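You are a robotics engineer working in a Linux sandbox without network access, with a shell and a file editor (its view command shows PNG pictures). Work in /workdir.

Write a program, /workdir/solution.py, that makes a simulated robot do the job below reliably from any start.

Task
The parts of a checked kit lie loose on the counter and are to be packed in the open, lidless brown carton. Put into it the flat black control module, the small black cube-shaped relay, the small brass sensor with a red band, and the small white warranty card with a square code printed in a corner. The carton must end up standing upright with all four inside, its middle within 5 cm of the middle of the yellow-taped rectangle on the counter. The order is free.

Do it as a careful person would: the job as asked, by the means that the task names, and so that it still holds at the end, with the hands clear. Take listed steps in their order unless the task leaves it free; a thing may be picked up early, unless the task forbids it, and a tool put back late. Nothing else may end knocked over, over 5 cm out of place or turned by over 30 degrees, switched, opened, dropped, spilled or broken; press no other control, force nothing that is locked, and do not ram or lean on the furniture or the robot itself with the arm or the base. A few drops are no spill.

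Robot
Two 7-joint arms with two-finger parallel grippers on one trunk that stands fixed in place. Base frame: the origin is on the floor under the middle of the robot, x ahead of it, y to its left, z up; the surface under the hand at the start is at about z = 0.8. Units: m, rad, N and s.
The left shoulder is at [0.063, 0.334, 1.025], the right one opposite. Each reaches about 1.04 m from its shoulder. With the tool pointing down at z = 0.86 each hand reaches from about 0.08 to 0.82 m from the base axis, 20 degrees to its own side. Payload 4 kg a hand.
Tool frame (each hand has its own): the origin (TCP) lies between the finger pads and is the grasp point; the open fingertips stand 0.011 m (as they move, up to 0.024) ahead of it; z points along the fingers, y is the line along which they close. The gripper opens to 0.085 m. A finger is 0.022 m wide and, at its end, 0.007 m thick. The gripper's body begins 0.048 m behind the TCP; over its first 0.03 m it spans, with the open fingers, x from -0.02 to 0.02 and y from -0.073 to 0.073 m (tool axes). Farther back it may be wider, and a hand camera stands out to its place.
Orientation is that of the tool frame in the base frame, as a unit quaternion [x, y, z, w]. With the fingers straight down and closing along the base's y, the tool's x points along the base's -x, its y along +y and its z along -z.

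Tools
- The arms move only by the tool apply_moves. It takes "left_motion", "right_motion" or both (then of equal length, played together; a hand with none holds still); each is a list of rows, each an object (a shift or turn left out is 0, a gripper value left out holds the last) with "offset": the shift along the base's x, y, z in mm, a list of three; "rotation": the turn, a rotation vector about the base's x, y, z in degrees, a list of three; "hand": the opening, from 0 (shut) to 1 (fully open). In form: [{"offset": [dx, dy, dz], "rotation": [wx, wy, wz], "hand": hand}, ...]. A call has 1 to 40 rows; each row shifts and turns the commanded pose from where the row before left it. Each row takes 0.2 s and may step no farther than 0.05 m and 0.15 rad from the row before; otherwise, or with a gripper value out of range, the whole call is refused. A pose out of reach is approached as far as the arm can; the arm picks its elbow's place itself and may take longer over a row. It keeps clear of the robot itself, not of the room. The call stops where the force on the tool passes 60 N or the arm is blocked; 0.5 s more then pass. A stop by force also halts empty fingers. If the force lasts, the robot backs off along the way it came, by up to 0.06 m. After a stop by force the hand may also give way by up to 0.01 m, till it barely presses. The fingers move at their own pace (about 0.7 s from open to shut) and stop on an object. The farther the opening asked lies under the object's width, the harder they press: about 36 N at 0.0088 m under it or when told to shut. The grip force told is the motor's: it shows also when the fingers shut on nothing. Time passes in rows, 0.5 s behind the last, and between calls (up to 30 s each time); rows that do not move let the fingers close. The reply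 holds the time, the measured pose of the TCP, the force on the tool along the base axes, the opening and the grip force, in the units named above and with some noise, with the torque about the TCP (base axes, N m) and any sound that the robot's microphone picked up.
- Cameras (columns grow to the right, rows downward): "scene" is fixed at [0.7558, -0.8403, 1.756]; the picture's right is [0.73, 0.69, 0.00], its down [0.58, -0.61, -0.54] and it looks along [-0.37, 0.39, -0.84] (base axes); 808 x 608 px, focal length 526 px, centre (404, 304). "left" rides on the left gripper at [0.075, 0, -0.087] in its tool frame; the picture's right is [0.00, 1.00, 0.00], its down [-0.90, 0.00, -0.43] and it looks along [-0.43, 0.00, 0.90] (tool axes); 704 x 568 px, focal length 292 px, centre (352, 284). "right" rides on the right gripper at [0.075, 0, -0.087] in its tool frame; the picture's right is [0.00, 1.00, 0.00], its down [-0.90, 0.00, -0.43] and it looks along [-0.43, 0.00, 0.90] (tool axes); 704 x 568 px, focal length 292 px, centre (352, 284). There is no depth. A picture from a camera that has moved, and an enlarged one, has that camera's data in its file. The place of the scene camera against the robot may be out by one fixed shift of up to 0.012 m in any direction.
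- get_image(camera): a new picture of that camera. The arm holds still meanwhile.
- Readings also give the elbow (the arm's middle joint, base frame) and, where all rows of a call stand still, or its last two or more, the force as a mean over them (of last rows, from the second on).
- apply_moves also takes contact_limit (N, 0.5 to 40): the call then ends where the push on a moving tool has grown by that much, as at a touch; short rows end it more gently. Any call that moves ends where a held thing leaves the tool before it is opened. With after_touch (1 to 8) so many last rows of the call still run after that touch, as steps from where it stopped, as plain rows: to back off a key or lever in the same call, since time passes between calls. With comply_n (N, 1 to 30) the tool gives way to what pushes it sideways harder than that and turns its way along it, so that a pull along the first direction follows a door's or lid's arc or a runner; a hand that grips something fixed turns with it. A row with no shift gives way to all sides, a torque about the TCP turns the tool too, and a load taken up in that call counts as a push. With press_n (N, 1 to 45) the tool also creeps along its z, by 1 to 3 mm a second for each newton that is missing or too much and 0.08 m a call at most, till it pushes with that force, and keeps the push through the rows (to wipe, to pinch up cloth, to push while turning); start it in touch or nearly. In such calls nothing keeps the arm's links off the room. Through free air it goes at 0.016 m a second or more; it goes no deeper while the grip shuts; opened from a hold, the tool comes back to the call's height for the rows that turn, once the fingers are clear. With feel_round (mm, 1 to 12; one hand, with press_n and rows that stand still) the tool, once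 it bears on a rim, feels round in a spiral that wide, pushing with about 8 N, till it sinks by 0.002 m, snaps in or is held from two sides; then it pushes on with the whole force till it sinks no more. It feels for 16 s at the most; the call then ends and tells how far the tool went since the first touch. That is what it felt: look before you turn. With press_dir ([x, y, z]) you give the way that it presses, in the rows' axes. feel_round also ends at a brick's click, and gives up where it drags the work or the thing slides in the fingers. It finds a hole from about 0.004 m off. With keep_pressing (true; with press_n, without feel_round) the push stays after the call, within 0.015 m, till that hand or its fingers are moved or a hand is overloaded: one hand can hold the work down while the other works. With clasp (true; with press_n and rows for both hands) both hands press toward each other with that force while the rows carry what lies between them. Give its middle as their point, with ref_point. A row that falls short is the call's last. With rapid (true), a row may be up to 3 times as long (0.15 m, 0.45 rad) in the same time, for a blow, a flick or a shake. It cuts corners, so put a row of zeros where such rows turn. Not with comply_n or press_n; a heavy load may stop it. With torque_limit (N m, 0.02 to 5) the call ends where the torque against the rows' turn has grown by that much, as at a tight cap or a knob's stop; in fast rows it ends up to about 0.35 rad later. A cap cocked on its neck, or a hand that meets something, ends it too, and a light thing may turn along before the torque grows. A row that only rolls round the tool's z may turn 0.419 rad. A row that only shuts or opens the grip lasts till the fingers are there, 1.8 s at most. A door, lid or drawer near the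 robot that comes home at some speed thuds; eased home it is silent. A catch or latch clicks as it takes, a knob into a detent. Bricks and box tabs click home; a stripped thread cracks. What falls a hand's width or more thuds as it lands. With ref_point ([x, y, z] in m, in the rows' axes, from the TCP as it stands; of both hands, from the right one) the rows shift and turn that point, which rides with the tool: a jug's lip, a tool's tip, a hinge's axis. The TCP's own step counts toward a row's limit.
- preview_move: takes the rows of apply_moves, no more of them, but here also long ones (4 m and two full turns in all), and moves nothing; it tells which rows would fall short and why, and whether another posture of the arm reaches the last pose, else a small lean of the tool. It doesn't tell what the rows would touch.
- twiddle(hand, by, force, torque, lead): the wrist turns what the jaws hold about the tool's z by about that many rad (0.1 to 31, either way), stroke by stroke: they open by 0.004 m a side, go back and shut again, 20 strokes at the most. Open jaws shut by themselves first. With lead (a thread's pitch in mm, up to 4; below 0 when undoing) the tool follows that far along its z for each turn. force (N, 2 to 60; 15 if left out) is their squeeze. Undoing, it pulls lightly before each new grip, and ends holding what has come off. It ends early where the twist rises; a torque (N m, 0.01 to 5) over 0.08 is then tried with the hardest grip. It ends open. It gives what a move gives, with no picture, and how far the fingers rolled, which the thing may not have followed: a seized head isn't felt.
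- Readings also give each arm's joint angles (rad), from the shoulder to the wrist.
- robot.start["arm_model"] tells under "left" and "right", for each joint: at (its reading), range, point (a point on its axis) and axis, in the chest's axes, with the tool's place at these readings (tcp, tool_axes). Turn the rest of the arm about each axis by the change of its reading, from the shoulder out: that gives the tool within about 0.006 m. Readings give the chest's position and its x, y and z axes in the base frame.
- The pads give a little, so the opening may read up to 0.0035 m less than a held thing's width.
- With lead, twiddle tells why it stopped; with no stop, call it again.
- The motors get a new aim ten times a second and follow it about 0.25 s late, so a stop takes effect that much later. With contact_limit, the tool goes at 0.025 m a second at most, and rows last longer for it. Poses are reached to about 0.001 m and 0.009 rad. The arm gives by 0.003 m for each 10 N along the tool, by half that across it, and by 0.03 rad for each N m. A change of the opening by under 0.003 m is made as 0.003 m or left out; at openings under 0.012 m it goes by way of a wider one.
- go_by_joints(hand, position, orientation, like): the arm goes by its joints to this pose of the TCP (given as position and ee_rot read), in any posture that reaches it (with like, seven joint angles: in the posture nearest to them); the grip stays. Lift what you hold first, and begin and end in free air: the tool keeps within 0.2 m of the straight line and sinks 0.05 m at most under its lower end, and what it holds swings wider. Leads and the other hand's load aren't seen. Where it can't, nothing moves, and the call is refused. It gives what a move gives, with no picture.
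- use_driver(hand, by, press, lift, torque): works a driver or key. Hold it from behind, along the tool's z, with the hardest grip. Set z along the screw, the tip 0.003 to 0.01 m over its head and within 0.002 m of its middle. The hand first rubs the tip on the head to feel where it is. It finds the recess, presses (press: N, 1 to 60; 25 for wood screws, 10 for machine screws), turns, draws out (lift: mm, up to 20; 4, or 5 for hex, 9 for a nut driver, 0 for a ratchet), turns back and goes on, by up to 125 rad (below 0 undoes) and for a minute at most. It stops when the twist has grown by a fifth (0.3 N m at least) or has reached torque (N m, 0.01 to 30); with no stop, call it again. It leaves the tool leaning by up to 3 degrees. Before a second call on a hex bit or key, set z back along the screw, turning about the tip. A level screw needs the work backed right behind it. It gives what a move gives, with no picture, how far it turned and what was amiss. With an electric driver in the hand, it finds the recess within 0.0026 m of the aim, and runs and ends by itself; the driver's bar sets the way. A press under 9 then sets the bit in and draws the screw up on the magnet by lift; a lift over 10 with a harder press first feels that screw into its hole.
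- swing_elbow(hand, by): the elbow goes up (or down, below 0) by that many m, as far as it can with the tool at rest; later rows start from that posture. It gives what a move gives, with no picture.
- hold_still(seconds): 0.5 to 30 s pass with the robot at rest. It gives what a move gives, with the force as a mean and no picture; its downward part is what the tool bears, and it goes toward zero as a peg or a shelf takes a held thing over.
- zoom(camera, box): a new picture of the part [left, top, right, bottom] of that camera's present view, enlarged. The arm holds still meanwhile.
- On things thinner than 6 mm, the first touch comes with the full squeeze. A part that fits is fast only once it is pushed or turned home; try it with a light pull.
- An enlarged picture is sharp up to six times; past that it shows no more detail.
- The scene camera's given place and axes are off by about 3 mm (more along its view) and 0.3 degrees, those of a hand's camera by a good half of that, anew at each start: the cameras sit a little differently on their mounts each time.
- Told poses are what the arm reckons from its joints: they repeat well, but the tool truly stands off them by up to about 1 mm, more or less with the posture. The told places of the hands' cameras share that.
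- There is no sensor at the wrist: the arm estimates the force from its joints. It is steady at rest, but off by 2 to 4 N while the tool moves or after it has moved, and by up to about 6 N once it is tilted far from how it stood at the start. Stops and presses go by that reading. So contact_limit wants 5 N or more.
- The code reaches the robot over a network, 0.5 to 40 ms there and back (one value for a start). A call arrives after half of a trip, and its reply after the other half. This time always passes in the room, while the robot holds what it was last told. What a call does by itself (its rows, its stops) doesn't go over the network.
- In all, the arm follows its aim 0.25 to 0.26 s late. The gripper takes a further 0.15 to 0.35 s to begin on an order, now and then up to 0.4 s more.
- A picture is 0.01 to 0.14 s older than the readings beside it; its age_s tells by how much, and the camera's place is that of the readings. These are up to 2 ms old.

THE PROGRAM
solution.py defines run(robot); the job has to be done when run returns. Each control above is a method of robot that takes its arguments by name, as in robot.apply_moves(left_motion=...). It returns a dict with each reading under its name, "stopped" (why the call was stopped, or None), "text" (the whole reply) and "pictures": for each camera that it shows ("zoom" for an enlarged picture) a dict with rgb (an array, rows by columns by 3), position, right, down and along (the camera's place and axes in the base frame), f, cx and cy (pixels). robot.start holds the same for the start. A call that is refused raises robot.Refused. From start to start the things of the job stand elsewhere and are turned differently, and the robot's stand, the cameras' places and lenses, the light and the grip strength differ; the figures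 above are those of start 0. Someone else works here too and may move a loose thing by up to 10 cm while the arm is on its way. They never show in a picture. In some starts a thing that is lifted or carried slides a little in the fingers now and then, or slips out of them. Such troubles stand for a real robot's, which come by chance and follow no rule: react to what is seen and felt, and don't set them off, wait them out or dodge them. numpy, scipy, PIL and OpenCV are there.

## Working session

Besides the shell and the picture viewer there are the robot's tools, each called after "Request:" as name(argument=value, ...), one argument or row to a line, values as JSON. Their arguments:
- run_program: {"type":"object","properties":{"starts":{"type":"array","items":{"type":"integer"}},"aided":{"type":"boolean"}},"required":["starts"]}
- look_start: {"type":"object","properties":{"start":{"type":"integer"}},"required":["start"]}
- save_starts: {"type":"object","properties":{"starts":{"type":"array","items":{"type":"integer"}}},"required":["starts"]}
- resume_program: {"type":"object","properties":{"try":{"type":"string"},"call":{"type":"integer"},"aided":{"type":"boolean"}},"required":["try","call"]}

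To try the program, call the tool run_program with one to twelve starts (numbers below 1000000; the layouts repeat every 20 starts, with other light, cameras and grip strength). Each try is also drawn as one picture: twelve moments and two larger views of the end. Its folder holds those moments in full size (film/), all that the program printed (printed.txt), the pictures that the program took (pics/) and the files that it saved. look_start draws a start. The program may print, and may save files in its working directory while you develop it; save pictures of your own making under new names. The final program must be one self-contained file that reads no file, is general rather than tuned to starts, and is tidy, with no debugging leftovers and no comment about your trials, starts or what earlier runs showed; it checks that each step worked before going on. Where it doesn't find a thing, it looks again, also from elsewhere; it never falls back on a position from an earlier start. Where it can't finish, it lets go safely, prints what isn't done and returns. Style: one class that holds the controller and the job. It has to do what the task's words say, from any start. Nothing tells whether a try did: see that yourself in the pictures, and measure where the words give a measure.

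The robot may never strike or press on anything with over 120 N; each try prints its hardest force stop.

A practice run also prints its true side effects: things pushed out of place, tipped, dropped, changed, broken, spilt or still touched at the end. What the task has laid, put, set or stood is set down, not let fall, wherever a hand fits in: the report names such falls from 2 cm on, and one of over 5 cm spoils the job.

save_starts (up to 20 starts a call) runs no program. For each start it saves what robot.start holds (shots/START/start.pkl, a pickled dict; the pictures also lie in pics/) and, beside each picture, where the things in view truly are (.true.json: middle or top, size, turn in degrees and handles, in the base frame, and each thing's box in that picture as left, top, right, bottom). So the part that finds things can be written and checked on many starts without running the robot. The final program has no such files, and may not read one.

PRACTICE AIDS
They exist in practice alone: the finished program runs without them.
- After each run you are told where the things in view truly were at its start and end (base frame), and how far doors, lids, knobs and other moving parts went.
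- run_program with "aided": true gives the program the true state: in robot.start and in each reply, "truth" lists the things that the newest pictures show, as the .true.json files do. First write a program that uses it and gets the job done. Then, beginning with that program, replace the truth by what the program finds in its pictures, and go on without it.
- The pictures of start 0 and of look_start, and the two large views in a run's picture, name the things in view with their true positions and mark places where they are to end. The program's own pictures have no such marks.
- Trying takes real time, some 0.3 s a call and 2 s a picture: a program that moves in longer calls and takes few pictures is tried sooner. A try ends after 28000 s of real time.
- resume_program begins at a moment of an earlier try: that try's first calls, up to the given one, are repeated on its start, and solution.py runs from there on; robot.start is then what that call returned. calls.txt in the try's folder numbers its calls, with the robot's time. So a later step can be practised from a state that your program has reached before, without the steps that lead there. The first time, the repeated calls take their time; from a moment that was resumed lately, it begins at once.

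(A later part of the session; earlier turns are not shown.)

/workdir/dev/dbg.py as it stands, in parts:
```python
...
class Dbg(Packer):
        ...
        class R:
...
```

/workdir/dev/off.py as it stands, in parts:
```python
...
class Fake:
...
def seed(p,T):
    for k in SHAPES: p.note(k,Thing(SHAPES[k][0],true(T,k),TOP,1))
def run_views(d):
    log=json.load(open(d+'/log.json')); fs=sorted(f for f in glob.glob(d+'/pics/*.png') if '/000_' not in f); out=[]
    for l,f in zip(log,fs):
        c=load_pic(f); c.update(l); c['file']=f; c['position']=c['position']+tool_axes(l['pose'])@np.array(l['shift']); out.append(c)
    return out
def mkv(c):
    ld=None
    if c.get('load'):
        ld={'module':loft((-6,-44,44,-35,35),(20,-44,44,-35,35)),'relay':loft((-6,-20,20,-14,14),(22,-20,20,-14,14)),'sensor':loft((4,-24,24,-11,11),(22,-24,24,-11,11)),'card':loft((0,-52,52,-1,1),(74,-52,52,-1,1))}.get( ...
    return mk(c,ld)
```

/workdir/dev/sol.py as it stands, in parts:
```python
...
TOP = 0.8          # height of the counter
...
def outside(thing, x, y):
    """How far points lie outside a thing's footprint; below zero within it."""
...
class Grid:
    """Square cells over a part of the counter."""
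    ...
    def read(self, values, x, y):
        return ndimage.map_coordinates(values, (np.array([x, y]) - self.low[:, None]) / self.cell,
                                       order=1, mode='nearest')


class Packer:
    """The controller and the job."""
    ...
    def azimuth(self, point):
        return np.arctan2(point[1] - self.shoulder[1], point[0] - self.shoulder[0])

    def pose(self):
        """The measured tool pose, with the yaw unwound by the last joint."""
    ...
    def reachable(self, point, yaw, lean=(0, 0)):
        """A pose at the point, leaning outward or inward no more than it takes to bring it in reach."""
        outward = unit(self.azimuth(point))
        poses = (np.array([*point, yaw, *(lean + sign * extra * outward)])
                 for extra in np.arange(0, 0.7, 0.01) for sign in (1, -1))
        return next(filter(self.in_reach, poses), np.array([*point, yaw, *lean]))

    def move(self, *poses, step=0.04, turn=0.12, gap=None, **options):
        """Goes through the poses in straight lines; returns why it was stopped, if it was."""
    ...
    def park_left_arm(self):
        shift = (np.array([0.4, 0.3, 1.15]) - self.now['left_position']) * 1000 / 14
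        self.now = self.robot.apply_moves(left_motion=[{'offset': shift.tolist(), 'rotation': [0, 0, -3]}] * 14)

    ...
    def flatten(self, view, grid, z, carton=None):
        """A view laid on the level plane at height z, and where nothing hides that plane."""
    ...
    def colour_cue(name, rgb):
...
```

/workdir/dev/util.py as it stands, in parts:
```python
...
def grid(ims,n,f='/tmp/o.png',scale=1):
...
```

```bash
cd /workdir; python - <<'E'
import pickle,numpy as np
np.set_printoptions(precision=2,suppress=True,linewidth=200)
for n in range(20):
    s=pickle.load(open(f'shots/{n}/start.pkl','rb'))
    print(n,np.array(s['right_position']),np.array(s['right_joint angles']),np.array(s['left_position']),np.array(s['left_joint angles']))
print(s['arm_model']['right']['range'])
E
cat > /tmp/tail.py <<'E'

np.set_printoptions(precision=2, suppress=True, linewidth=220)
def run(robot):
    p=Packer(robot)
    def show(t): print(t,'%.1f'%p.now['time_s'],p.pose()[:4],'az %.2f'%p.azimuth(p.pose()),np.array(p.now['right_joint angles']),np.array(p.now['right_elbow']))
    def align(t):
        q=np.array(p.now['right_joint angles']); P=p.pose(); az=p.azimuth(P)
        like=[az,q[1] if abs(q[1])<0.3 else abs(q[1]),0,q[3],0,q[5],P[3]-az-np.pi]
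        try:
            p.now=robot.go_by_joints(hand='right',position=p.now['right_position'],orientation=p.now['right_ee_rot'],like=[float(x) for x in like])
            print(p.now['text'][:150].replace('\n',' | '))
        except robot.Refused as e: print('refused',e)
        show('align '+t)
    p.park_left_arm(); show('start')
    spots = [(0.36, y) for y in (-0.32, -0.5, -0.68)] + [(0.62, y) for y in np.linspace(-0.68, 0.04, 5)]+[(0.36, 0.04), (0.36, -0.14)]
    for s in spots:
        p.move(p.reachable((*s,1.06),np.pi/2)); show('s')
        if abs(p.now['right_joint angles'][0])>3: align('far')
    for s in [(0.3,-0.2,0.96,2.5),(0.28,-0.42,0.96,3),(0.25,-0.36,1.0,1.5),(0.25,-0.44,1.0,1.5),(0.275,-0.394,0.97,1.4)]:
        p.move(p.reachable(s[:3],s[3])); show('n')
    align('near')
    for s in [(0.275,-0.394,0.93,1.4),(0.33,-0.45,0.93,1.45),(0.53,-0.6,0.93,1.57)]:
        p.move(p.reachable(s[:3],s[3])); show('c')
E
cat dev/sol.py /tmp/tail.py > solution.py
```

```text
0 [ 0.38 -0.49  1.11] [ 0.01  0.12  0.56  1.54 -0.07  1.5  -2.59] [ 0.54 -0.03  1.08] [ 0.6   0.77 -0.1   0.6   0.07  1.77  2.48]
1 [ 0.37 -0.51  1.14] [ 0.01  0.11  0.61  1.47 -0.06  1.58 -2.54] [ 0.45 -0.07  1.12] [ 0.78  0.66 -0.04  0.67  0.02  1.81  2.33]
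2 [ 0.34 -0.42  1.19] [-0.35 -0.03 -0.02  1.41  0.    1.76 -2.81] [ 0.46 -0.03  1.18] [ 0.73  0.64 -0.01  0.52  0.01  1.98  2.41]
3 [ 0.31 -0.45  1.16] [-1.06 -0.09 -0.53  1.57 -0.05  1.65 -2.62] [ 0.54 -0.06  1.08] [ 0.68  0.85  0.02  0.45 -0.02  1.84  2.47]
4 [ 0.35 -0.41  1.2 ] [-0.12 -0.01  0.15  1.39  0.    1.77 -2.87] [ 0.46 -0.02  1.14] [ 0.72  0.56  0.01  0.78 -0.01  1.8   2.43]
5 [ 0.34 -0.47  1.13] [-0.47 -0.01  0.01  1.61  0.    1.55 -2.66] [ 0.46 -0.02  1.15] [ 0.71  0.56 -0.    0.75  0.    1.83  2.43]
6 [ 0.32 -0.44  1.16] [-1.96 -0.24 -1.17  1.53 -0.23  1.71 -2.38] [ 0.37 -0.06  1.18] [ 0.94  0.49  0.11  0.79 -0.05  1.86  2.28]
7 [ 0.39 -0.51  1.16] [ 0.03  0.16  0.67  1.35 -0.1   1.67 -2.52] [ 0.46 -0.01  1.18] [ 0.69  0.58 -0.02  0.62  0.02  1.94  2.43]
8 [ 0.36 -0.41  1.2 ] [-0.05 -0.    0.2   1.38  0.    1.77 -2.89] [ 0.46 -0.    1.19] [ 0.66  0.58 -0.1   0.61  0.06  1.95  2.42]
9 [ 0.4  -0.43  1.16] [ 0.84  0.23  1.45  1.42 -0.23  1.69 -2.56] [ 0.54 -0.04  1.08] [ 0.63  0.8  -0.08  0.55  0.06  1.79  2.47]
10 [ 0.31 -0.44  1.18] [-0.83 -0.07 -0.36  1.5  -0.03  1.71 -2.67] [ 0.37 -0.07  1.14] [ 0.97  0.49  0.11  0.93 -0.05  1.73  2.26]
11 [ 0.38 -0.5   1.16] [ 0.08  0.12  0.67  1.39 -0.07  1.66 -2.56] [ 0.46 -0.03  1.16] [ 0.74  0.61  0.01  0.63 -0.    1.91  2.41]
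12 [ 0.34 -0.43  1.2 ] [-0.22 -0.04  0.11  1.39  0.    1.79 -2.81] [ 0.46 -0.03  1.17] [ 0.73  0.63 -0.02  0.56  0.01  1.95  2.4 ]
13 [ 0.29 -0.46  1.21] [-0.78 -0.09 -0.24  1.43 -0.02  1.8  -2.6 ] [ 0.46 -0.02  1.15] [ 0.72  0.56  0.01  0.76 -0.    1.82  2.43]
14 [ 0.4  -0.5   1.13] [ 0.03  0.16  0.63  1.44 -0.1   1.57 -2.55] [ 0.46 -0.02  1.15] [ 0.73  0.57  0.02  0.75 -0.01  1.82  2.43]
15 [ 0.42 -0.47  1.12] [ 0.53  0.28  1.21  1.46 -0.26  1.58 -2.48] [ 0.54 -0.06  1.08] [ 0.67  0.86 -0.07  0.42  0.06  1.86  2.44]
16 [ 0.42 -0.45  1.13] [ 0.53  0.2   1.07  1.46 -0.18  1.59 -2.61] [ 0.45 -0.08  1.1 ] [ 0.79  0.65 -0.03  0.76  0.02  1.74  2.33]
17 [ 0.31 -0.44  1.2 ] [-0.69 -0.07 -0.24  1.44 -0.02  1.76 -2.69] [ 0.37 -0.07  1.18] [ 0.95  0.51  0.11  0.76 -0.05  1.88  2.27]
18 [ 0.4  -0.48  1.12] [ 0.14  0.15  0.67  1.49 -0.1   1.54 -2.61] [ 0.54 -0.04  1.08] [ 0.6   0.79 -0.18  0.57  0.13  1.79  2.44]
19 [ 0.36 -0.4   1.17] [-0.23 -0.    0.02  1.48  0.    1.67 -2.9 ] [ 0.45 -0.09  1.08] [0.81 0.66 0.   0.81 0.   1.67 2.33]
[[-3.05433, 3.05433], [-2.19911, 2.19911], [-3.05433, 3.05433], [0.03491, 2.53073], [-3.05433, 3.05433], [-2.04204, 2.04204], [-3.05433, 3.05433]]
```

Request:
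run_program(
  starts=[115,106],
)

```text
start 115: the program ran to its end; ended at 54 s after 21 calls; force stops 0; side effects: none; picture: runs/008_start115/film.png
truly, at the start (base frame, m): control module M 4108 middle [0.54, -0.08, 0.813], turned 127.0 degrees; open carton middle [0.415, -0.354, 0.844], turned 91.0 degrees; relay middle [0.47, -0.202, 0.813], turned -45.0 degrees; temperature sensor middle [0.758, -0.15, 0.809], turned -108.0 degrees; warranty card middle [0.47, -0.58, 0.8], its own corners [[0.413, -0.55, 0.8], [0.46, -0.644, 0.8], [0.527, -0.61, 0.8], [0.48, -0.516, 0.8]], 100% lying open; packing area top [0.695, -0.56, 0.8], turned -90.0 degrees; cable lug middle [0.66, -0.046, 0.811], turned -95.0 degrees; right catch middle [0.698, 0.092, 0.844], turned to 0.0 degrees (shut 0.0, open 110.0); cable lug middle [0.661, -0.04, 0.808], turned -27.0 degrees; cable lug middle [0.675, -0.017, 0.812], turned 69.0 degrees; cable lug middle [0.672, -0.071, 0.815], turned 172.0 degrees; cable lug middle [0.666, -0.048, 0.804], turned -139.0 degrees; cable lug middle [0.686, -0.033, 0.807], turned -44.0 degrees; cable lug middle [0.668, -0.061, 0.807], turned 96.0 degrees; cable lug middle [0.679, -0.064, 0.807], turned 95.0 degrees; cable lug middle [0.701, -0.039, 0.815], turned 156.0 degrees
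truly, at the end (base frame, m): control module M 4108 middle [0.54, -0.08, 0.813], turned 127.0 degrees; open carton middle [0.415, -0.354, 0.844], turned 91.0 degrees; relay middle [0.47, -0.202, 0.813], turned -45.0 degrees; temperature sensor middle [0.758, -0.15, 0.809], turned -108.0 degrees; warranty card middle [0.47, -0.58, 0.8], its own corners [[0.413, -0.55, 0.8], [0.46, -0.644, 0.8], [0.527, -0.61, 0.8], [0.48, -0.516, 0.8]], 100% lying open; packing area top [0.695, -0.56, 0.8], turned -90.0 degrees; goods-in pad middle [0.695, -0.77, 0.804], turned 180.0 degrees; right catch middle [0.374, 0.314, 0.83], turned to 110.0 degrees (shut 0.0, open 110.0); weighing tub middle [0.84, -0.5, 0.843], turned -90.0 degrees; mailer tuck flap middle [0.825, -0.749, 0.838], turned to 0.5 degrees (shut -17.0, open 90.0); organiser lid middle [0.602, 0.387, 0.884], turned to 147.0 degrees (shut 0.0, open 140.0); mailer tab middle [0.822, -0.77, 0.85], turned to 0.0 degrees (shut 0.0, open 150.0); open organiser middle [0.46, 0.388, 0.821], turned -90.0 degrees; left catch middle [0.375, 0.464, 0.83], turned to 110.0 degrees (shut 0.0, open 110.0); mailer lid middle [0.908, -0.75, 0.862], turned to -0.0 degrees (shut 0.0, open 125.0); left catch middle [0.677, 0.241, 0.844], turned to 0.0 degrees (shut 0.0, open 110.0)
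truly, parts that move: right catch turns from 0 (shut) to 110 (open) degrees: 0 at the start, 0 to 110 on the way, 110 at the end; organiser lid turns from 0 (shut) to 140 (open) degrees: 147 at the start, 147 to 147 on the way, 147 at the end; left catch turns from 0 (shut) to 110 (open) degrees: 110 at the start, 110 to 110 on the way, 110 at the end; left catch turns from 0 (shut) to 110 (open) degrees: 0 at the start, 0 to 0 on the way, 0 at the end; mailer tab turns from 0 (shut) to 150 (open) degrees: 0 at the start, 0 to 0 on the way, 0 at the end; mailer tuck flap turns from -17 (shut) to 90 (open) degrees: 0.5 at the start, 0.5 to 0.5 on the way, 0.5 at the end; mailer lid turns from 0 (shut) to 125 (open) degrees: -0 at the start, -0 to -0 on the way, -0 at the end; left catch turns from 0 (shut) to 110 (open) degrees: 110 at the start, 110 to 110 on the way, 110 at the end
 1.2   0.27  1.93  1.38 -0.26  1.85 -2.47] [ 0.12 -0.23  1.43]
s 7.4 [ 0.36 -0.32  1.06  1.57] az 0.04 [ 1.81  0.15  1.99  1.86 -0.14  1.34 -1.35] [ 0.06 -0.26  1.44]
s 9.3 [ 0.36 -0.5   1.06  1.57] az -0.52 [ 1.69 -0.12  2.15  1.74  0.11  1.33 -1.13] [ 0.08 -0.38  1.44]
s 11.2 [ 0.36 -0.68  1.06  1.57] az -0.87 [ 1.69 -0.47  2.26  1.38  0.36  1.46 -0.98] [ 0.1  -0.51  1.4 ]
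s 13.6 [ 0.62 -0.68  1.06  1.57] az -0.56 [ 2.4  -0.94  2.36  0.44  0.65  1.77 -1.15] [ 0.32 -0.55  1.27]
s 15.5 [ 0.62 -0.5   1.06  1.57] az -0.29 [ 2.53 -0.78  2.37  0.81  0.52  1.7  -1.5 ] [ 0.31 -0.48  1.33]
s 17.4 [ 0.62 -0.32  1.06  1.57] az 0.02 [ 2.78 -0.71  2.34  0.96  0.49  1.64 -1.84] [ 0.32 -0.41  1.35]
s 19.9 [ 0.62 -0.14  1.06  1.57] az 0.33 [ 3.06 -0.96  1.77  0.79  0.99  1.86 -2.31] [ 0.4  -0.34  1.27]
time_s: 30.5 | left_position: [0.4007, 0.2992, 1.1492] | left_ee_rot: [0.359, 0.933, 0.001, -0.001] | left_contact_force: [-0.7, 1.0, 0.4] | left_torque: [0.0
align far 30.5 [ 0.62 -0.14  1.06  1.56] az 0.33 [ 0.26  0.73 -0.18  0.76  0.12  1.66 -1.96] [ 0.33 -0.26  1.34]
s 32.4 [0.62 0.04 1.06 1.57] az 0.59 [ 0.55  0.9  -0.19  0.43  0.15  1.69 -2.19] [ 0.34 -0.17  1.29]
s 34.8 [0.36 0.04 1.06 1.57] az 0.90 [ 0.73  0.41 -0.25  1.3   0.1   1.44 -2.54] [ 0.19 -0.22  1.41]
s 36.7 [ 0.36 -0.14  1.06  1.57] az 0.58 [ 0.42  0.13 -0.16  1.68  0.02  1.34 -2.16] [ 0.11 -0.31  1.44]
n 39.2 [ 0.3  -0.2   0.96  2.5 ] az 0.51 [ 0.31  0.03 -0.18  2.13  0.    0.98 -1.13] [ 0.07 -0.33  1.45]
n 41.4 [ 0.28 -0.42  0.96  3.  ] az -0.39 [ 0.44 -0.11  0.78  2.24  0.09  0.98  0.14] [ 0.03 -0.35  1.44]
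n 44.9 [ 0.25 -0.36  1.    1.5 ] az -0.15 [ 0.24 -0.25  0.3   2.22  0.08  1.17 -1.62] [-0.04 -0.36  1.43]
n 46.4 [ 0.25 -0.44  1.    1.5 ] az -0.53 [ 0.14 -0.21  0.55  2.17  0.12  1.15 -1.29] [-0.02 -0.35  1.44]
n 47.7 [ 0.27 -0.39  0.97  1.4 ] az -0.28 [ 0.18 -0.13  0.42  2.24  0.06  1.02 -1.54] [ 0.01 -0.34  1.44]
time_s: 49.7 | left_position: [0.4006, 0.2992, 1.1492] | left_ee_rot: [0.359, 0.933, 0.001, -0.001] | left_contact_force: [0.3, 1.0, 0.6] | left_torque: [-0.2
align near 49.7 [ 0.27 -0.39  0.97  1.4 ] az -0.28 [-0.28 -0.1   0.01  2.22  0.    1.02 -1.45] [ 0.02 -0.32  1.44]
c 50.8 [ 0.27 -0.39  0.93  1.4 ] az -0.29 [-0.28 -0.03  0.01  2.32  0.    0.86 -1.45] [ 0.05 -0.33  1.45]
c 52.1 [ 0.33 -0.45  0.93  1.44] az -0.42 [-0.35  0.13  0.08  2.14 -0.01  0.87 -1.26] [ 0.11 -0.35  1.44]
c 54.4 [ 0.53 -0.6   0.93  1.58] az -0.52 [-0.46  0.64  0.11  1.33 -0.07  1.17 -0.99] [ 0.28 -0.45  1.36]

start 106: the program ran to its end; ended at 45 s after 20 calls; force stops 0; side effects: none; picture: runs/008_start106/film.png
truly, at the start (base frame, m): control module M 4108 middle [0.416, -0.157, 0.813], turned -23.0 degrees; open carton middle [0.336, -0.406, 0.844], turned -99.0 degrees; relay middle [0.527, -0.187, 0.813], turned -124.0 degrees; temperature sensor middle [0.604, -0.373, 0.809], turned -46.0 degrees; warranty card middle [0.37, -0.63, 0.8], its own corners [[0.313, -0.6, 0.8], [0.36, -0.694, 0.8], [0.427, -0.66, 0.8], [0.38, -0.566, 0.8]], 100% lying open; packing area top [0.595, -0.61, 0.8], turned -90.0 degrees; right catch middle [0.598, 0.042, 0.844], turned to 0.0 degrees (shut 0.0, open 110.0); cable lug middle [0.56, -0.096, 0.811], turned -95.0 degrees; cable lug middle [0.575, -0.067, 0.812], turned 69.0 degrees; cable lug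 middle [0.561, -0.09, 0.808], turned -27.0 degrees; cable lug middle [0.572, -0.122, 0.815], turned 172.0 degrees; cable lug middle [0.586, -0.083, 0.807], turned -44.0 degrees; cable lug middle [0.566, -0.098, 0.804], turned -139.0 degrees; cable lug middle [0.568, -0.111, 0.807], turned 96.0 degrees; cable lug middle [0.601, -0.089, 0.815], turned 156.0 degrees; cable lug middle [0.579, -0.114, 0.807], turned 95.0 degrees
truly, at the end (base frame, m): control module M 4108 middle [0.416, -0.157, 0.813], turned -23.0 degrees; open carton middle [0.336, -0.406, 0.844], turned -99.0 degrees; relay middle [0.527, -0.187, 0.813], turned -124.0 degrees; temperature sensor middle [0.604, -0.373, 0.809], turned -46.0 degrees; warranty card middle [0.37, -0.63, 0.8], its own corners [[0.313, -0.6, 0.8], [0.36, -0.694, 0.8], [0.427, -0.66, 0.8], [0.38, -0.566, 0.8]], 100% lying open; packing area top [0.595, -0.61, 0.8], turned -90.0 degrees; weighing tub middle [0.74, -0.55, 0.843], turned -90.0 degrees; goods-in pad middle [0.595, -0.82, 0.804], turned 180.0 degrees; organiser lid middle [0.502, 0.337, 0.884], turned to 147.0 degrees (shut 0.0, open 140.0); mailer tuck flap middle [0.725, -0.799, 0.838], turned to 0.5 degrees (shut -17.0, open 90.0); mailer tab middle [0.722, -0.82, 0.85], turned to 0.0 degrees (shut 0.0, open 150.0); tub of nuts middle [0.85, -0.59, 0.843], turned -90.0 degrees; open organiser middle [0.36, 0.338, 0.821], turned -90.0 degrees; right catch middle [0.274, 0.264, 0.83], turned to 110.0 degrees (shut 0.0, open 110.0); marker pen middle [0.7, -0.32, 0.809], turned -85.0 degrees; mailer lid middle [0.808, -0.8, 0.862], turned to -0.0 degrees (shut 0.0, open 125.0)
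truly, parts that move: right catch turns from 0 (shut) to 110 (open) degrees: 0 at the start, 0 to 110 on the way, 110 at the end; organiser lid turns from 0 (shut) to 140 (open) degrees: 147 at the start, 147 to 147 on the way, 147 at the end; left catch turns from 0 (shut) to 110 (open) degrees: 110 at the start, 110 to 110 on the way, 110 at the end; left catch turns from 0 (shut) to 110 (open) degrees: 0 at the start, 0 to 0 on the way, 0 at the end; box lid turns from 0 (shut) to 125 (open) degrees: -0 at the start, -0 to -0 on the way, -0 at the end; calculator point key slides from 0 (shut) to 2 (open) mm: -0 at the start, -0 to -0 on the way, -0 at the end; organiser lid turns from 0 (shut) to 140 (open) degrees: -0 at the start, -0 to -0 on the way, -0 at the end; calculator double zero key slides from 0 (shut) to 2 (open) mm: -0 at the start, -0 to -0 on the way, -0 at the end
start 4.7 [ 0.32 -0.33  1.21  0.  ] az -0.02 [-1.62 -0.35 -0.99  1.43 -0.3   1.89 -2.58] [ 0.06 -0.18  1.42]
s 8.4 [ 0.36 -0.32  1.06  1.57] az 0.03 [-1.18  0.04 -1.23  1.8   0.05  1.32 -1.64] [ 0.06 -0.35  1.45]
s 10.3 [ 0.36 -0.5   1.06  1.57] az -0.51 [-1.43  0.23 -1.1   1.69  0.2   1.35 -1.28] [ 0.06 -0.42  1.44]
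s 12.3 [ 0.36 -0.68  1.06  1.56] az -0.85 [-1.43  0.53 -0.96  1.34  0.43  1.49 -1.08] [ 0.08 -0.54  1.39]
s 14.6 [ 0.62 -0.68  1.06  1.57] az -0.55 [-0.73  0.92 -0.78  0.52  0.64  1.7  -1.2 ] [ 0.3  -0.56  1.29]
s 16.5 [ 0.62 -0.5   1.06  1.57] az -0.29 [-0.56  0.8  -0.79  0.78  0.54  1.71 -1.54] [ 0.31 -0.5   1.32]
s 18.4 [ 0.62 -0.32  1.06  1.57] az 0.02 [-0.32  0.74 -0.84  0.92  0.53  1.66 -1.89] [ 0.33 -0.42  1.34]
s 20.3 [ 0.62 -0.14  1.06  1.57] az 0.33 [ 0.08  0.81 -0.77  0.73  0.54  1.73 -2.14] [ 0.36 -0.31  1.32]
s 22.2 [0.62 0.04 1.06 1.57] az 0.58 [ 0.43  0.92 -0.72  0.51  0.6   1.67 -2.33] [ 0.36 -0.2   1.29]
s 24.5 [0.36 0.04 1.06 1.57] az 0.88 [ 0.39  0.53 -0.86  1.29  0.39  1.49 -2.79] [ 0.25 -0.26  1.39]
s 26.4 [ 0.36 -0.14  1.06  1.57] az 0.56 [-0.22  0.23 -0.96  1.66  0.19  1.36 -2.34] [ 0.15 -0.36  1.44]
n 28.9 [ 0.3  -0.2   0.96  2.5 ] az 0.49 [-0.59  0.13 -1.16  2.11  0.14  0.98 -1.29] [ 0.1  -0.37  1.44]
n 31.6 [ 0.28 -0.42  0.96  3.  ] az -0.38 [-0.68 -0.05 -0.28  2.21 -0.02  0.98  0.27] [ 0.04 -0.32  1.45]
n 35.1 [ 0.25 -0.36  1.    1.5 ] az -0.15 [-0.81 -0.26 -0.48  2.2  -0.12  1.17 -1.25] [-0.02 -0.25  1.43]
n 36.6 [ 0.25 -0.44  1.    1.5 ] az -0.51 [-0.87 -0.16 -0.28  2.15 -0.05  1.14 -1.03] [ 0.01 -0.28  1.44]
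n 37.9 [ 0.27 -0.39  0.97  1.4 ] az -0.28 [-0.8  -0.1  -0.45  2.21 -0.06  1.03 -1.36] [ 0.02 -0.3   1.44]
time_s: 40.1 | left_position: [0.3997, 0.2991, 1.1495] | left_ee_rot: [0.358, 0.934, -0.002, 0.002] | left_contact_force: [-1.1, -0.7, 0.5] | left_torque: [0.
align near 40.1 [ 0.27 -0.39  0.97  1.4 ] az -0.28 [-0.36 -0.1  -0.05  2.22 -0.01  1.03 -1.43] [ 0.02 -0.32  1.44]
c 41.4 [ 0.27 -0.39  0.93  1.4 ] az -0.28 [-0.36 -0.03 -0.06  2.32 -0.01  0.86 -1.43] [ 0.05 -0.33  1.45]
c 42.7 [ 0.33 -0.45  0.93  1.44] az -0.41 [-0.41  0.13  0.01  2.14  0.01  0.87 -1.28] [ 0.11 -0.36  1.44]
c 45.0 [ 0.53 -0.6   0.93  1.58] az -0.52 [-0.47  0.64  0.1   1.33 -0.06  1.17 -1.  ] [ 0.28 -0.45  1.36]
```

```bash
cd /workdir; cat dev/off3.py; cat dev/util.py | head -40; cat > /tmp/a.py <<'E'
exec(open('/workdir/dev/off.py').read())
ims=[]
for r in (102,104,105,108,117,118,101,103):
    d=glob.glob(f'/workdir/runs/00[67]_start{r}')[0]
    vs=run_views(d)
    k=[i for i,c in enumerate(vs) if 'inspect' in c['tag'] and c['truth']['card']['centre'][2]>0.81]
    for i in k[:2]:
        ims.append(vs[i]['rgb'][60:460,130:580])
    print(r,k[:2],vs[k[0]]['truth']['card'].get('own_corners'),vs[k[0]]['truth']['module']['centre'],vs[k[0]]['truth']['carton']['centre'])
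grid(ims,4,0.8)
E
python /tmp/a.py
```

```text
exec(open('/workdir/dev/off.py').read())
rng=np.random.default_rng(0)
for d in sorted(glob.glob(sys.argv[1])):
    R=run_views(d); s=d[9:]; s2=''
    for i,c in enumerate(R):
        p=Packer(Fake()); p.counter_colour=np.float32(c['colour'])
        if c['tag'].endswith('inspect') and R[i-1]['tag'].endswith('inspect'):
            seed(p,c['truth']); ca=p.things['carton']; g=Grid(ca.place[:2]-0.12,ca.place[:2]+0.12,0.002); a=[]
            for v in (mkv(c),mkv(R[i-1])):
                rgb,cl=p.flatten(v,g,TOP+0.04,ca); w=rgb[cl&(outside(ca,g.x,g.y)<-0.004)]; br=p.colour_cue('brown',w)>0.8
                a.append(np.sum(~br&(w[:,2]>1.35*np.median(w[br,2])))*4e-6/0.007875)
            s+=' %.2f'%np.mean(a)
        if c['tag'].endswith('confirm') and len(sys.argv)>2:
            seed(p,c['truth']); n='carton' if 'carton' in c['tag'] else 'card' if 'card' in c['tag'] else min(PARTS,key=lambda k:np.hypot(*(p.things[k].place[:2]-c['pose'][:2])))
            t=p.things[n]; v=[mkv(c)]; p.look=lambda: v[0]; yes=0
            for o in ((0.03,0),(-0.03,0),(0,0.03),(0,-0.03),(0.06,0),(-0.08,0)):
                p.things[n]=t._replace(place=np.r_[to_base(t.place,*o),t.place[2]]); yes+=bool(p.confirm(n))
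            p.things[n]=t; r=p.confirm(n)
            s2+=' %s/%s %.2f%s|%d'%(n[:4],(c['load'] or '')[:3],p.refine(v,t,0.008).score,'' if r else ' NO',yes)
    print(s,s2)
import numpy as np, cv2, json, glob, pickle
from PIL import Image
def load_pic(png):
    c=json.load(open(png[:-4]+'.json'))
    for k in ('position','right','down','along'): c[k]=np.array(c[k])
    c['rgb']=np.array(Image.open(png).convert('RGB')); return c
def project(c,P):
    d=np.asarray(P)-c['position']; z=d@c['along']
    return np.stack([c['cx']+c['f']*(d@c['right'])/z,c['cy']+c['f']*(d@c['down'])/z],-1)
def save(a,f='/tmp/o.png'): Image.fromarray(np.clip(a,0,255).astype(np.uint8)).save(f)
def load_run(d):
    log=json.load(open(d+'/log.json')); fs=sorted(f for f in glob.glob(d+'/pics/*.png') if '/000_' not in f)
    out=[]
    for l,f in zip(log,fs):
        c=load_pic(f); c.update(tag=l['tag'],gap=l['gap'],truth=l.get('truth'),file=f); out.append(c)
    return out
def grid(ims,n,f='/tmp/o.png',scale=1):
    h=max(i.shape[0] for i in ims); w=max(i.shape[1] for i in ims)
    W=np.zeros(((len(ims)+n-1)//n*h,n*w,3),np.uint8)
    for k,i in enumerate(ims):
        if i.ndim==2: i=np.dstack([i]*3)
        W[k//n*h:k//n*h+i.shape[0],k%n*w:k%n*w+i.shape[1]]=np.clip(i,0,255)
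    if scale!=1: W=cv2.resize(W,None,fx=scale,fy=scale,interpolation=cv2.INTER_AREA if scale<1 else cv2.INTER_CUBIC)
    save(W,f)
102 [54, 55] [[0.61, -0.577, 0.863], [0.61, -0.682, 0.863], [0.657, -0.682, 0.804], [0.657, -0.577, 0.804]] [0.594, -0.629, 0.817] [0.595, -0.609, 0.844]
104 [44, 45] [[0.662, -0.582, 0.864], [0.661, -0.687, 0.864], [0.706, -0.687, 0.804], [0.706, -0.582, 0.804]] [0.644, -0.631, 0.817] [0.645, -0.611, 0.844]
105 [44, 45] [[0.71, -0.58, 0.863], [0.71, -0.685, 0.863], [0.756, -0.685, 0.804], [0.756, -0.58, 0.804]] [0.693, -0.631, 0.817] [0.695, -0.61, 0.844]
108 [50, 51] [[0.713, -0.528, 0.865], [0.712, -0.633, 0.865], [0.756, -0.633, 0.804], [0.757, -0.528, 0.804]] [0.695, -0.582, 0.817] [0.695, -0.561, 0.844]
117 [56, 57] [[0.603, -0.627, 0.866], [0.6, -0.732, 0.866], [0.655, -0.733, 0.816], [0.655, -0.628, 0.813]] [0.596, -0.685, 0.817] [0.593, -0.663, 0.844]
118 [44, 45] [[0.662, -0.578, 0.865], [0.661, -0.683, 0.864], [0.707, -0.683, 0.804], [0.707, -0.578, 0.804]] [0.645, -0.634, 0.817] [0.645, -0.612, 0.844]
101 [44, 45] [[0.632, -0.525, 0.829], [0.63, -0.63, 0.83], [0.704, -0.631, 0.83], [0.707, -0.527, 0.829]] [0.65, -0.588, 0.817] [0.645, -0.561, 0.844]
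103 [44, 45] [[0.682, -0.578, 0.83], [0.68, -0.683, 0.83], [0.755, -0.685, 0.83], [0.757, -0.58, 0.83]] [0.695, -0.631, 0.817] [0.695, -0.61, 0.844]Traceback (most recent call last):
    format = EXTENSION[ext]
             ~~~~~~~~~^^^^^
KeyError: ''

The above exception was the direct cause of the following exception:

Traceback (most recent call last):
  File "/tmp/a.py", line 10, in <module>
    grid(ims,4,0.8)
    ~~~~^^^^^^^^^^^
  File "<string>", line 24, in grid
  File "<string>", line 10, in save
ValueError: unknown file extension: 
```

View /tmp/o.png

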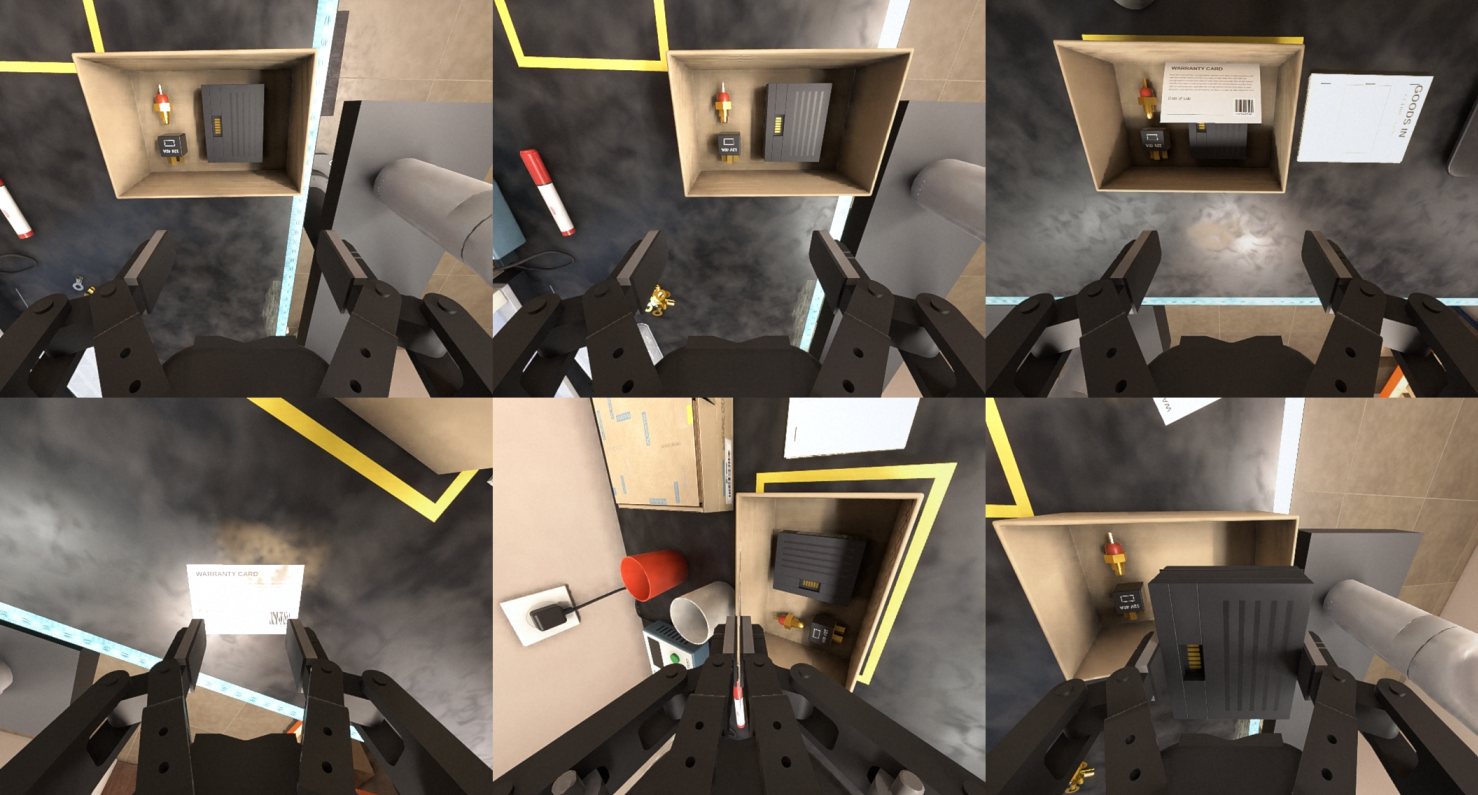

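```bash
cd /workdir; sed -i 's/grid(ims,4,0.8)/grid(ims,4,scale=0.8)/' /tmp/a.py; python /tmp/a.py >/dev/null; python dev/off3.py 'runs/00[67]*'
```

```text
start100 0.02 0.02 0.06 0.01 0.78 
start101 0.02 0.02 0.06 0.00 0.95 
start110 0.01 0.02 0.04 0.01 0.97 
start119 0.00 0.00 0.00 0.01 0.00 0.95 
start102 0.00 0.01 0.01 0.02 0.00 0.02 0.02 0.03 0.03 0.02 0.03 
start103 0.02 0.05 0.14 0.01 0.96 
start104 0.00 0.01 0.02 0.00 0.07 0.08 0.07 0.07 0.06 0.07 
start105 0.00 0.00 0.00 0.00 0.04 0.04 0.04 0.04 0.04 0.04 
start106 0.00 0.00 0.00 0.01 0.01 
start107 0.00 0.01 0.05 0.01 0.95 
start108 0.00 0.01 0.02 0.10 0.01 0.02 0.02 0.02 0.02 0.02 0.02 
start109 0.00 0.00 0.01 0.01 0.00 0.96 
start115 
start116 0.00 0.01 0.02 0.11 0.02 0.98 
start117 0.00 0.02 0.01 0.01 0.02 0.00 0.01 0.02 0.02 0.02 0.02 0.01 
start118 0.00 0.01 0.03 0.00 0.04 0.05 0.03 0.04 0.04 0.04 
```

View /tmp/o.png

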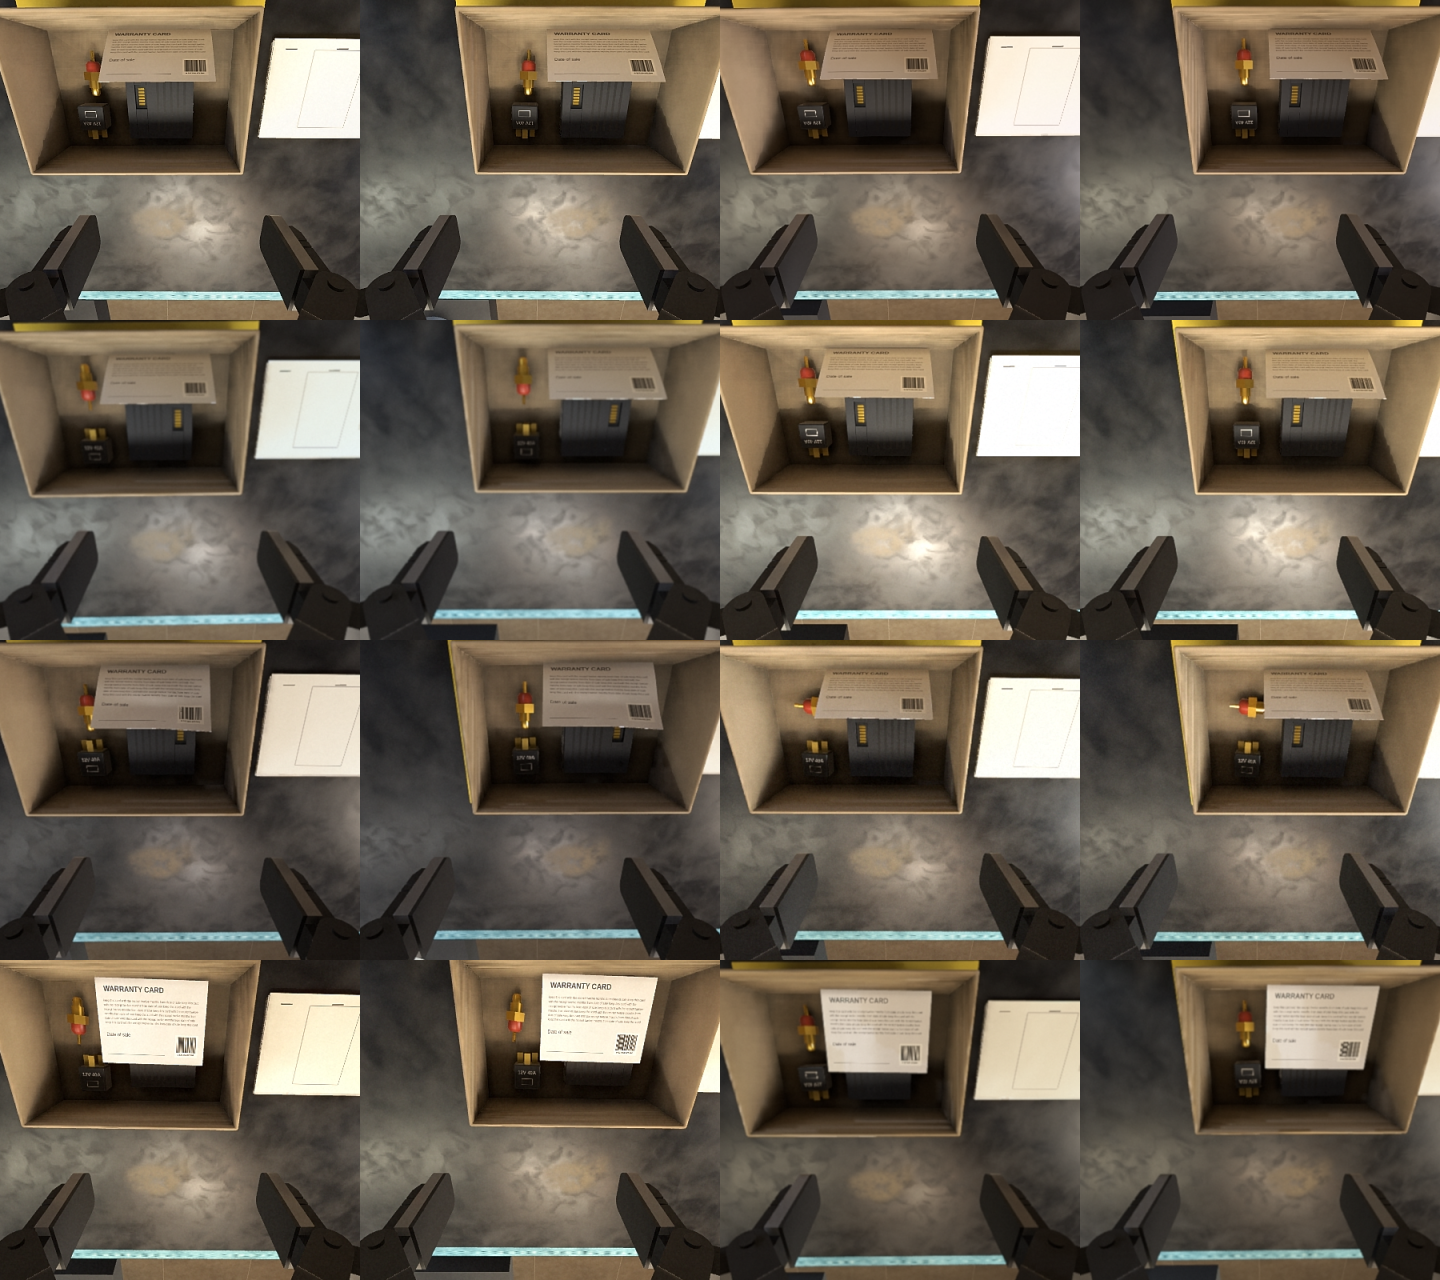

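```bash
cd /workdir; cat > dev/off4.py <<'E'
exec(open('/workdir/dev/off.py').read())
res={}
for d in sorted(glob.glob(sys.argv[1])):
    try: R=run_views(d)
    except Exception: continue
    n=0
    for i,c in enumerate(R):
        p=Packer(Fake()); p.counter_colour=np.float32(c['colour'])
        if c['tag'].endswith('inspect') and R[i-1]['tag'].endswith('inspect'):
            seed(p,c['truth']); ca=p.things['carton']; g=Grid(ca.place[:2]-0.12,ca.place[:2]+0.12,0.002)
            inn=c['truth']['card']['centre'][2]>0.803
            n+=inn
            if n>1: break
            W=[]
            for v in (mkv(c),mkv(R[i-1])):
                rgb,cl=p.flatten(v,g,TOP+0.04,ca); rgb=cv2.blur(rgb,(3,3)); W.append(rgb[cl&(outside(ca,g.x,g.y)<-0.004)])
            for k1 in (1.06,1.1,1.14,1.2):
              for k2 in (0.7,0.8,0.9,1.0):
                a=[]
                for w in W:
                    br=p.colour_cue('brown',w)>0.8; pale=w[:,2]/w[:,0]
                    a.append(np.sum((pale>k1*np.median(pale[br]))&(w[:,0]>k2*np.median(w[br,0])))*4e-6/0.007875)
                res.setdefault((k1,k2),[[],[]])[int(inn)].append(np.mean(a))
for k,(a,b) in res.items(): print(k,'no',np.sort(a)[-4:].round(2),'yes',np.sort(b)[:8].round(2))
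E
python dev/off4.py 'runs/00[67]*'
```

```text
(1.06, 0.7) no [0.84 0.9  0.97 1.09] yes [0.3  0.42 0.45 0.46 0.49 0.68 0.95 1.03]
(1.06, 0.8) no [0.57 0.59 0.76 0.85] yes [0.29 0.4  0.44 0.44 0.48 0.67 0.93 1.03]
(1.06, 0.9) no [0.46 0.49 0.5  0.51] yes [0.28 0.4  0.43 0.43 0.46 0.64 0.92 1.02]
(1.06, 1.0) no [0.25 0.36 0.42 0.44] yes [0.27 0.38 0.4  0.42 0.43 0.61 0.91 1.02]
(1.1, 0.7) no [0.73 0.85 0.85 0.95] yes [0.15 0.29 0.3  0.32 0.36 0.56 0.89 1.03]
(1.1, 0.8) no [0.42 0.51 0.65 0.73] yes [0.14 0.28 0.29 0.31 0.35 0.55 0.87 1.02]
(1.1, 0.9) no [0.32 0.33 0.35 0.38] yes [0.13 0.28 0.29 0.3  0.34 0.54 0.86 1.02]
(1.1, 1.0) no [0.17 0.21 0.27 0.27] yes [0.13 0.27 0.28 0.29 0.32 0.53 0.85 1.01]
(1.14, 0.7) no [0.66 0.76 0.82 0.87] yes [0.04 0.17 0.19 0.2  0.23 0.27 0.86 1.02]
(1.14, 0.8) no [0.33 0.47 0.57 0.65] yes [0.04 0.16 0.18 0.18 0.22 0.27 0.84 1.02]
(1.14, 0.9) no [0.21 0.22 0.26 0.31] yes [0.02 0.15 0.18 0.18 0.21 0.26 0.83 1.01]
(1.14, 1.0) no [0.09 0.09 0.12 0.13] yes [0.02 0.14 0.17 0.18 0.21 0.25 0.83 1.01]
(1.2, 0.7) no [0.62 0.69 0.77 0.78] yes [0.01 0.02 0.05 0.06 0.06 0.16 0.82 1.01]
(1.2, 0.8) no [0.29 0.44 0.5  0.56] yes [0.01 0.01 0.04 0.05 0.05 0.15 0.8  1.  ]
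(1.2, 0.9) no [0.19 0.2  0.2  0.24] yes [0.   0.   0.03 0.05 0.05 0.15 0.8  0.99]
(1.2, 1.0) no [0.05 0.06 0.06 0.12] yes [0.   0.   0.02 0.04 0.05 0.14 0.79 0.99]
```

```bash
cd /workdir; cat > /tmp/a.py <<'E'
import re,glob,numpy as np
A={}
for f in sorted(glob.glob('/workdir/runs/00[67]*/dbg.txt')):
    last={}
    for l in open(f):
        m=re.search(r'fit (\w+) 0 v[23] b0.800 e\((\S+) (\S+) (\S+)\)',l)
        if m: last[m[1]]=[float(m[2]),float(m[3]),float(m[4])]
        m=re.search(r'confirm (\w+) e\((\S+) (\S+) (\S+)\) (\S+)',l)
        if m and m[1] in last and m[1]!='tape':
            e=[float(m[2]),float(m[3]),float(m[4])]
            if np.hypot(*e[:2])<9 and np.hypot(*last[m[1]][:2])<9: A.setdefault(m[1],[]).append(last[m[1]]+e+[float(m[5])])
for k,a in A.items():
    a=np.array(a); print(k,len(a),'score min',np.sort(a[:,6])[:4],end=' ')
    for w in (0,0.5,1):
        d=np.hypot(*((1-w)*a[:,:2]+w*a[:,3:5]).T); print('w',w,'rms %.1f max %.1f'%(np.sqrt((d**2).mean()),d.max()),end=' | ')
    print('yaw',np.abs(a[:,2]).max(),np.abs(a[:,5]).max(),'apart max',np.hypot(*(a[:,:2]-a[:,3:5]).T).max().round(1))
E
python /tmp/a.py; grep -h "STOP" runs/007_start1{02,03,04,05,07,08,09,16,17,18}/dbg.txt | cut -c1-230
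```

```text
sensor 13 score min [0.79 0.8  0.8  0.8 ] w 0 rms 1.8 max 3.1 | w 0.5 rms 2.5 max 3.7 | w 1 rms 3.5 max 5.6 | yaw 179.5 179.1 apart max 5.2
carton 51 score min [0.48 0.5  0.52 0.53] w 0 rms 1.0 max 2.0 | w 0.5 rms 1.4 max 3.0 | w 1 rms 2.4 max 5.4 | yaw 0.8 2.0 apart max 6.1
relay 12 score min [0.64 0.77 0.78 0.79] w 0 rms 1.3 max 2.3 | w 0.5 rms 1.3 max 2.1 | w 1 rms 1.6 max 2.9 | yaw 1.1 1.3 apart max 3.6
module 14 score min [0.39 0.4  0.41 0.45] w 0 rms 1.1 max 1.7 | w 0.5 rms 0.9 max 1.5 | w 1 rms 2.1 max 3.9 | yaw 1.1 4.6 apart max 5.5
card 10 score min [0.58 0.6  0.6  0.67] w 0 rms 1.2 max 2.9 | w 0.5 rms 1.3 max 3.3 | w 1 rms 1.5 max 3.8 | yaw 0.5 0.4 apart max 1.6
172.8 #34 STOP stopped in row 6 (right hand): the held thing left the tool; the commanded pose is now the measured one err [ 0.     0.    -0.03   0.004 -0.005  0.003] at [ 0.291 -0.395  0.915  3.356 -0.024  0.088] gap 0.0352 F [1.
284.4 #50 STOP None err [-0.002  0.001 -0.004  0.    -0.004 -0.   ] at [ 0.262 -0.629  0.827  3.144  0.004 -0.006] gap 0.0513 F [0.0, 0.5, -1.4] [-1.089, 0.473, -0.145, 2.1, 0.12, 0.571, 0.86]
455.0 #110 STOP None err [ 0.001 -0.179 -0.    -0.008 -0.12  -0.076] at [ 0.621 -0.139  1.06   1.562  0.004  0.007] gap 0.0849 F [-1.2, -2.5, -0.7] [3.058, -0.979, 1.7, 0.791, 1.049, 1.885, -2.335]
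484.1 #122 STOP None err [ 0.001 -0.178 -0.001 -0.011 -0.117 -0.079] at [ 0.621 -0.138  1.059  4.701  0.007  0.004] gap 0.0849 F [-0.5, -1.7, -0.4] [3.058, -0.983, 1.691, 0.794, 1.058, 1.887, 0.799]
513.0 #134 STOP None err [ 0.001 -0.178  0.     0.    -0.125 -0.078] at [ 0.621 -0.138  1.06   4.712  0.     0.006] gap 0.0849 F [-0.5, 0.0, -0.4] [3.063, -0.984, 1.693, 0.782, 1.058, 1.894, 0.817]
542.3 #146 STOP None err [ 0.    -0.18   0.001 -0.007 -0.125 -0.081] at [ 0.62  -0.14   1.061  4.705  0.     0.003] gap 0.0849 F [-0.8, -1.0, -1.1] [3.063, -1.023, 1.578, 0.78, 1.159, 1.944, 0.785]
243.1 #40 STOP None err [-0.002  0.001 -0.005 -0.008 -0.006  0.   ] at [ 0.314 -0.628  0.827  3.136 -0.004 -0.006] gap 0.0511 F [1.1, 0.3, -0.9] [-0.497, 0.548, 0.51, 2.016, -0.407, 0.675, 1.26]
250.3 #46 STOP None err [-0.002  0.001 -0.004 -0.002 -0.01  -0.002] at [ 0.363 -0.581  0.828  3.144 -0.002 -0.002] gap 0.0513 F [0.6, -1.3, -0.2] [-0.237, 0.578, 0.642, 2.009, -0.515, 0.719, 1.201]
251.6 #46 STOP None err [-0.003  0.002 -0.005  0.     0.     0.   ] at [ 0.264 -0.679  0.827  3.144  0.002  0.   ] gap 0.0508 F [-1.3, 0.6, -1.8] [-1.023, 0.534, 0.033, 1.96, -0.031, 0.648, 1.079]
 68.2 #16 STOP stopped in row 6 (right hand): the held thing left the tool; the commanded pose is now the measured one err [-0.    -0.    -0.019  0.002  0.004  0.001] at [ 0.39  -0.332  0.926  1.381  0.004  0.001] gap 0.0 F [2.3, 
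264.4 #52 STOP None err [-0.001  0.001 -0.004  0.    -0.002  0.004] at [ 0.261 -0.683  0.828  3.138  0.004 -0.   ] gap 0.0512 F [0.8, -0.6, -2.0] [-1.0, 0.534, 0.079, 1.955, -0.07, 0.653, 1.119]
234.8 #40 STOP None err [-0.002  0.    -0.004  0.     0.     0.   ] at [ 0.312 -0.63   0.827  3.138 -0.002 -0.004] gap 0.0511 F [1.8, -0.1, -0.1] [-0.559, 0.536, 0.433, 2.014, -0.349, 0.663, 1.211]
```

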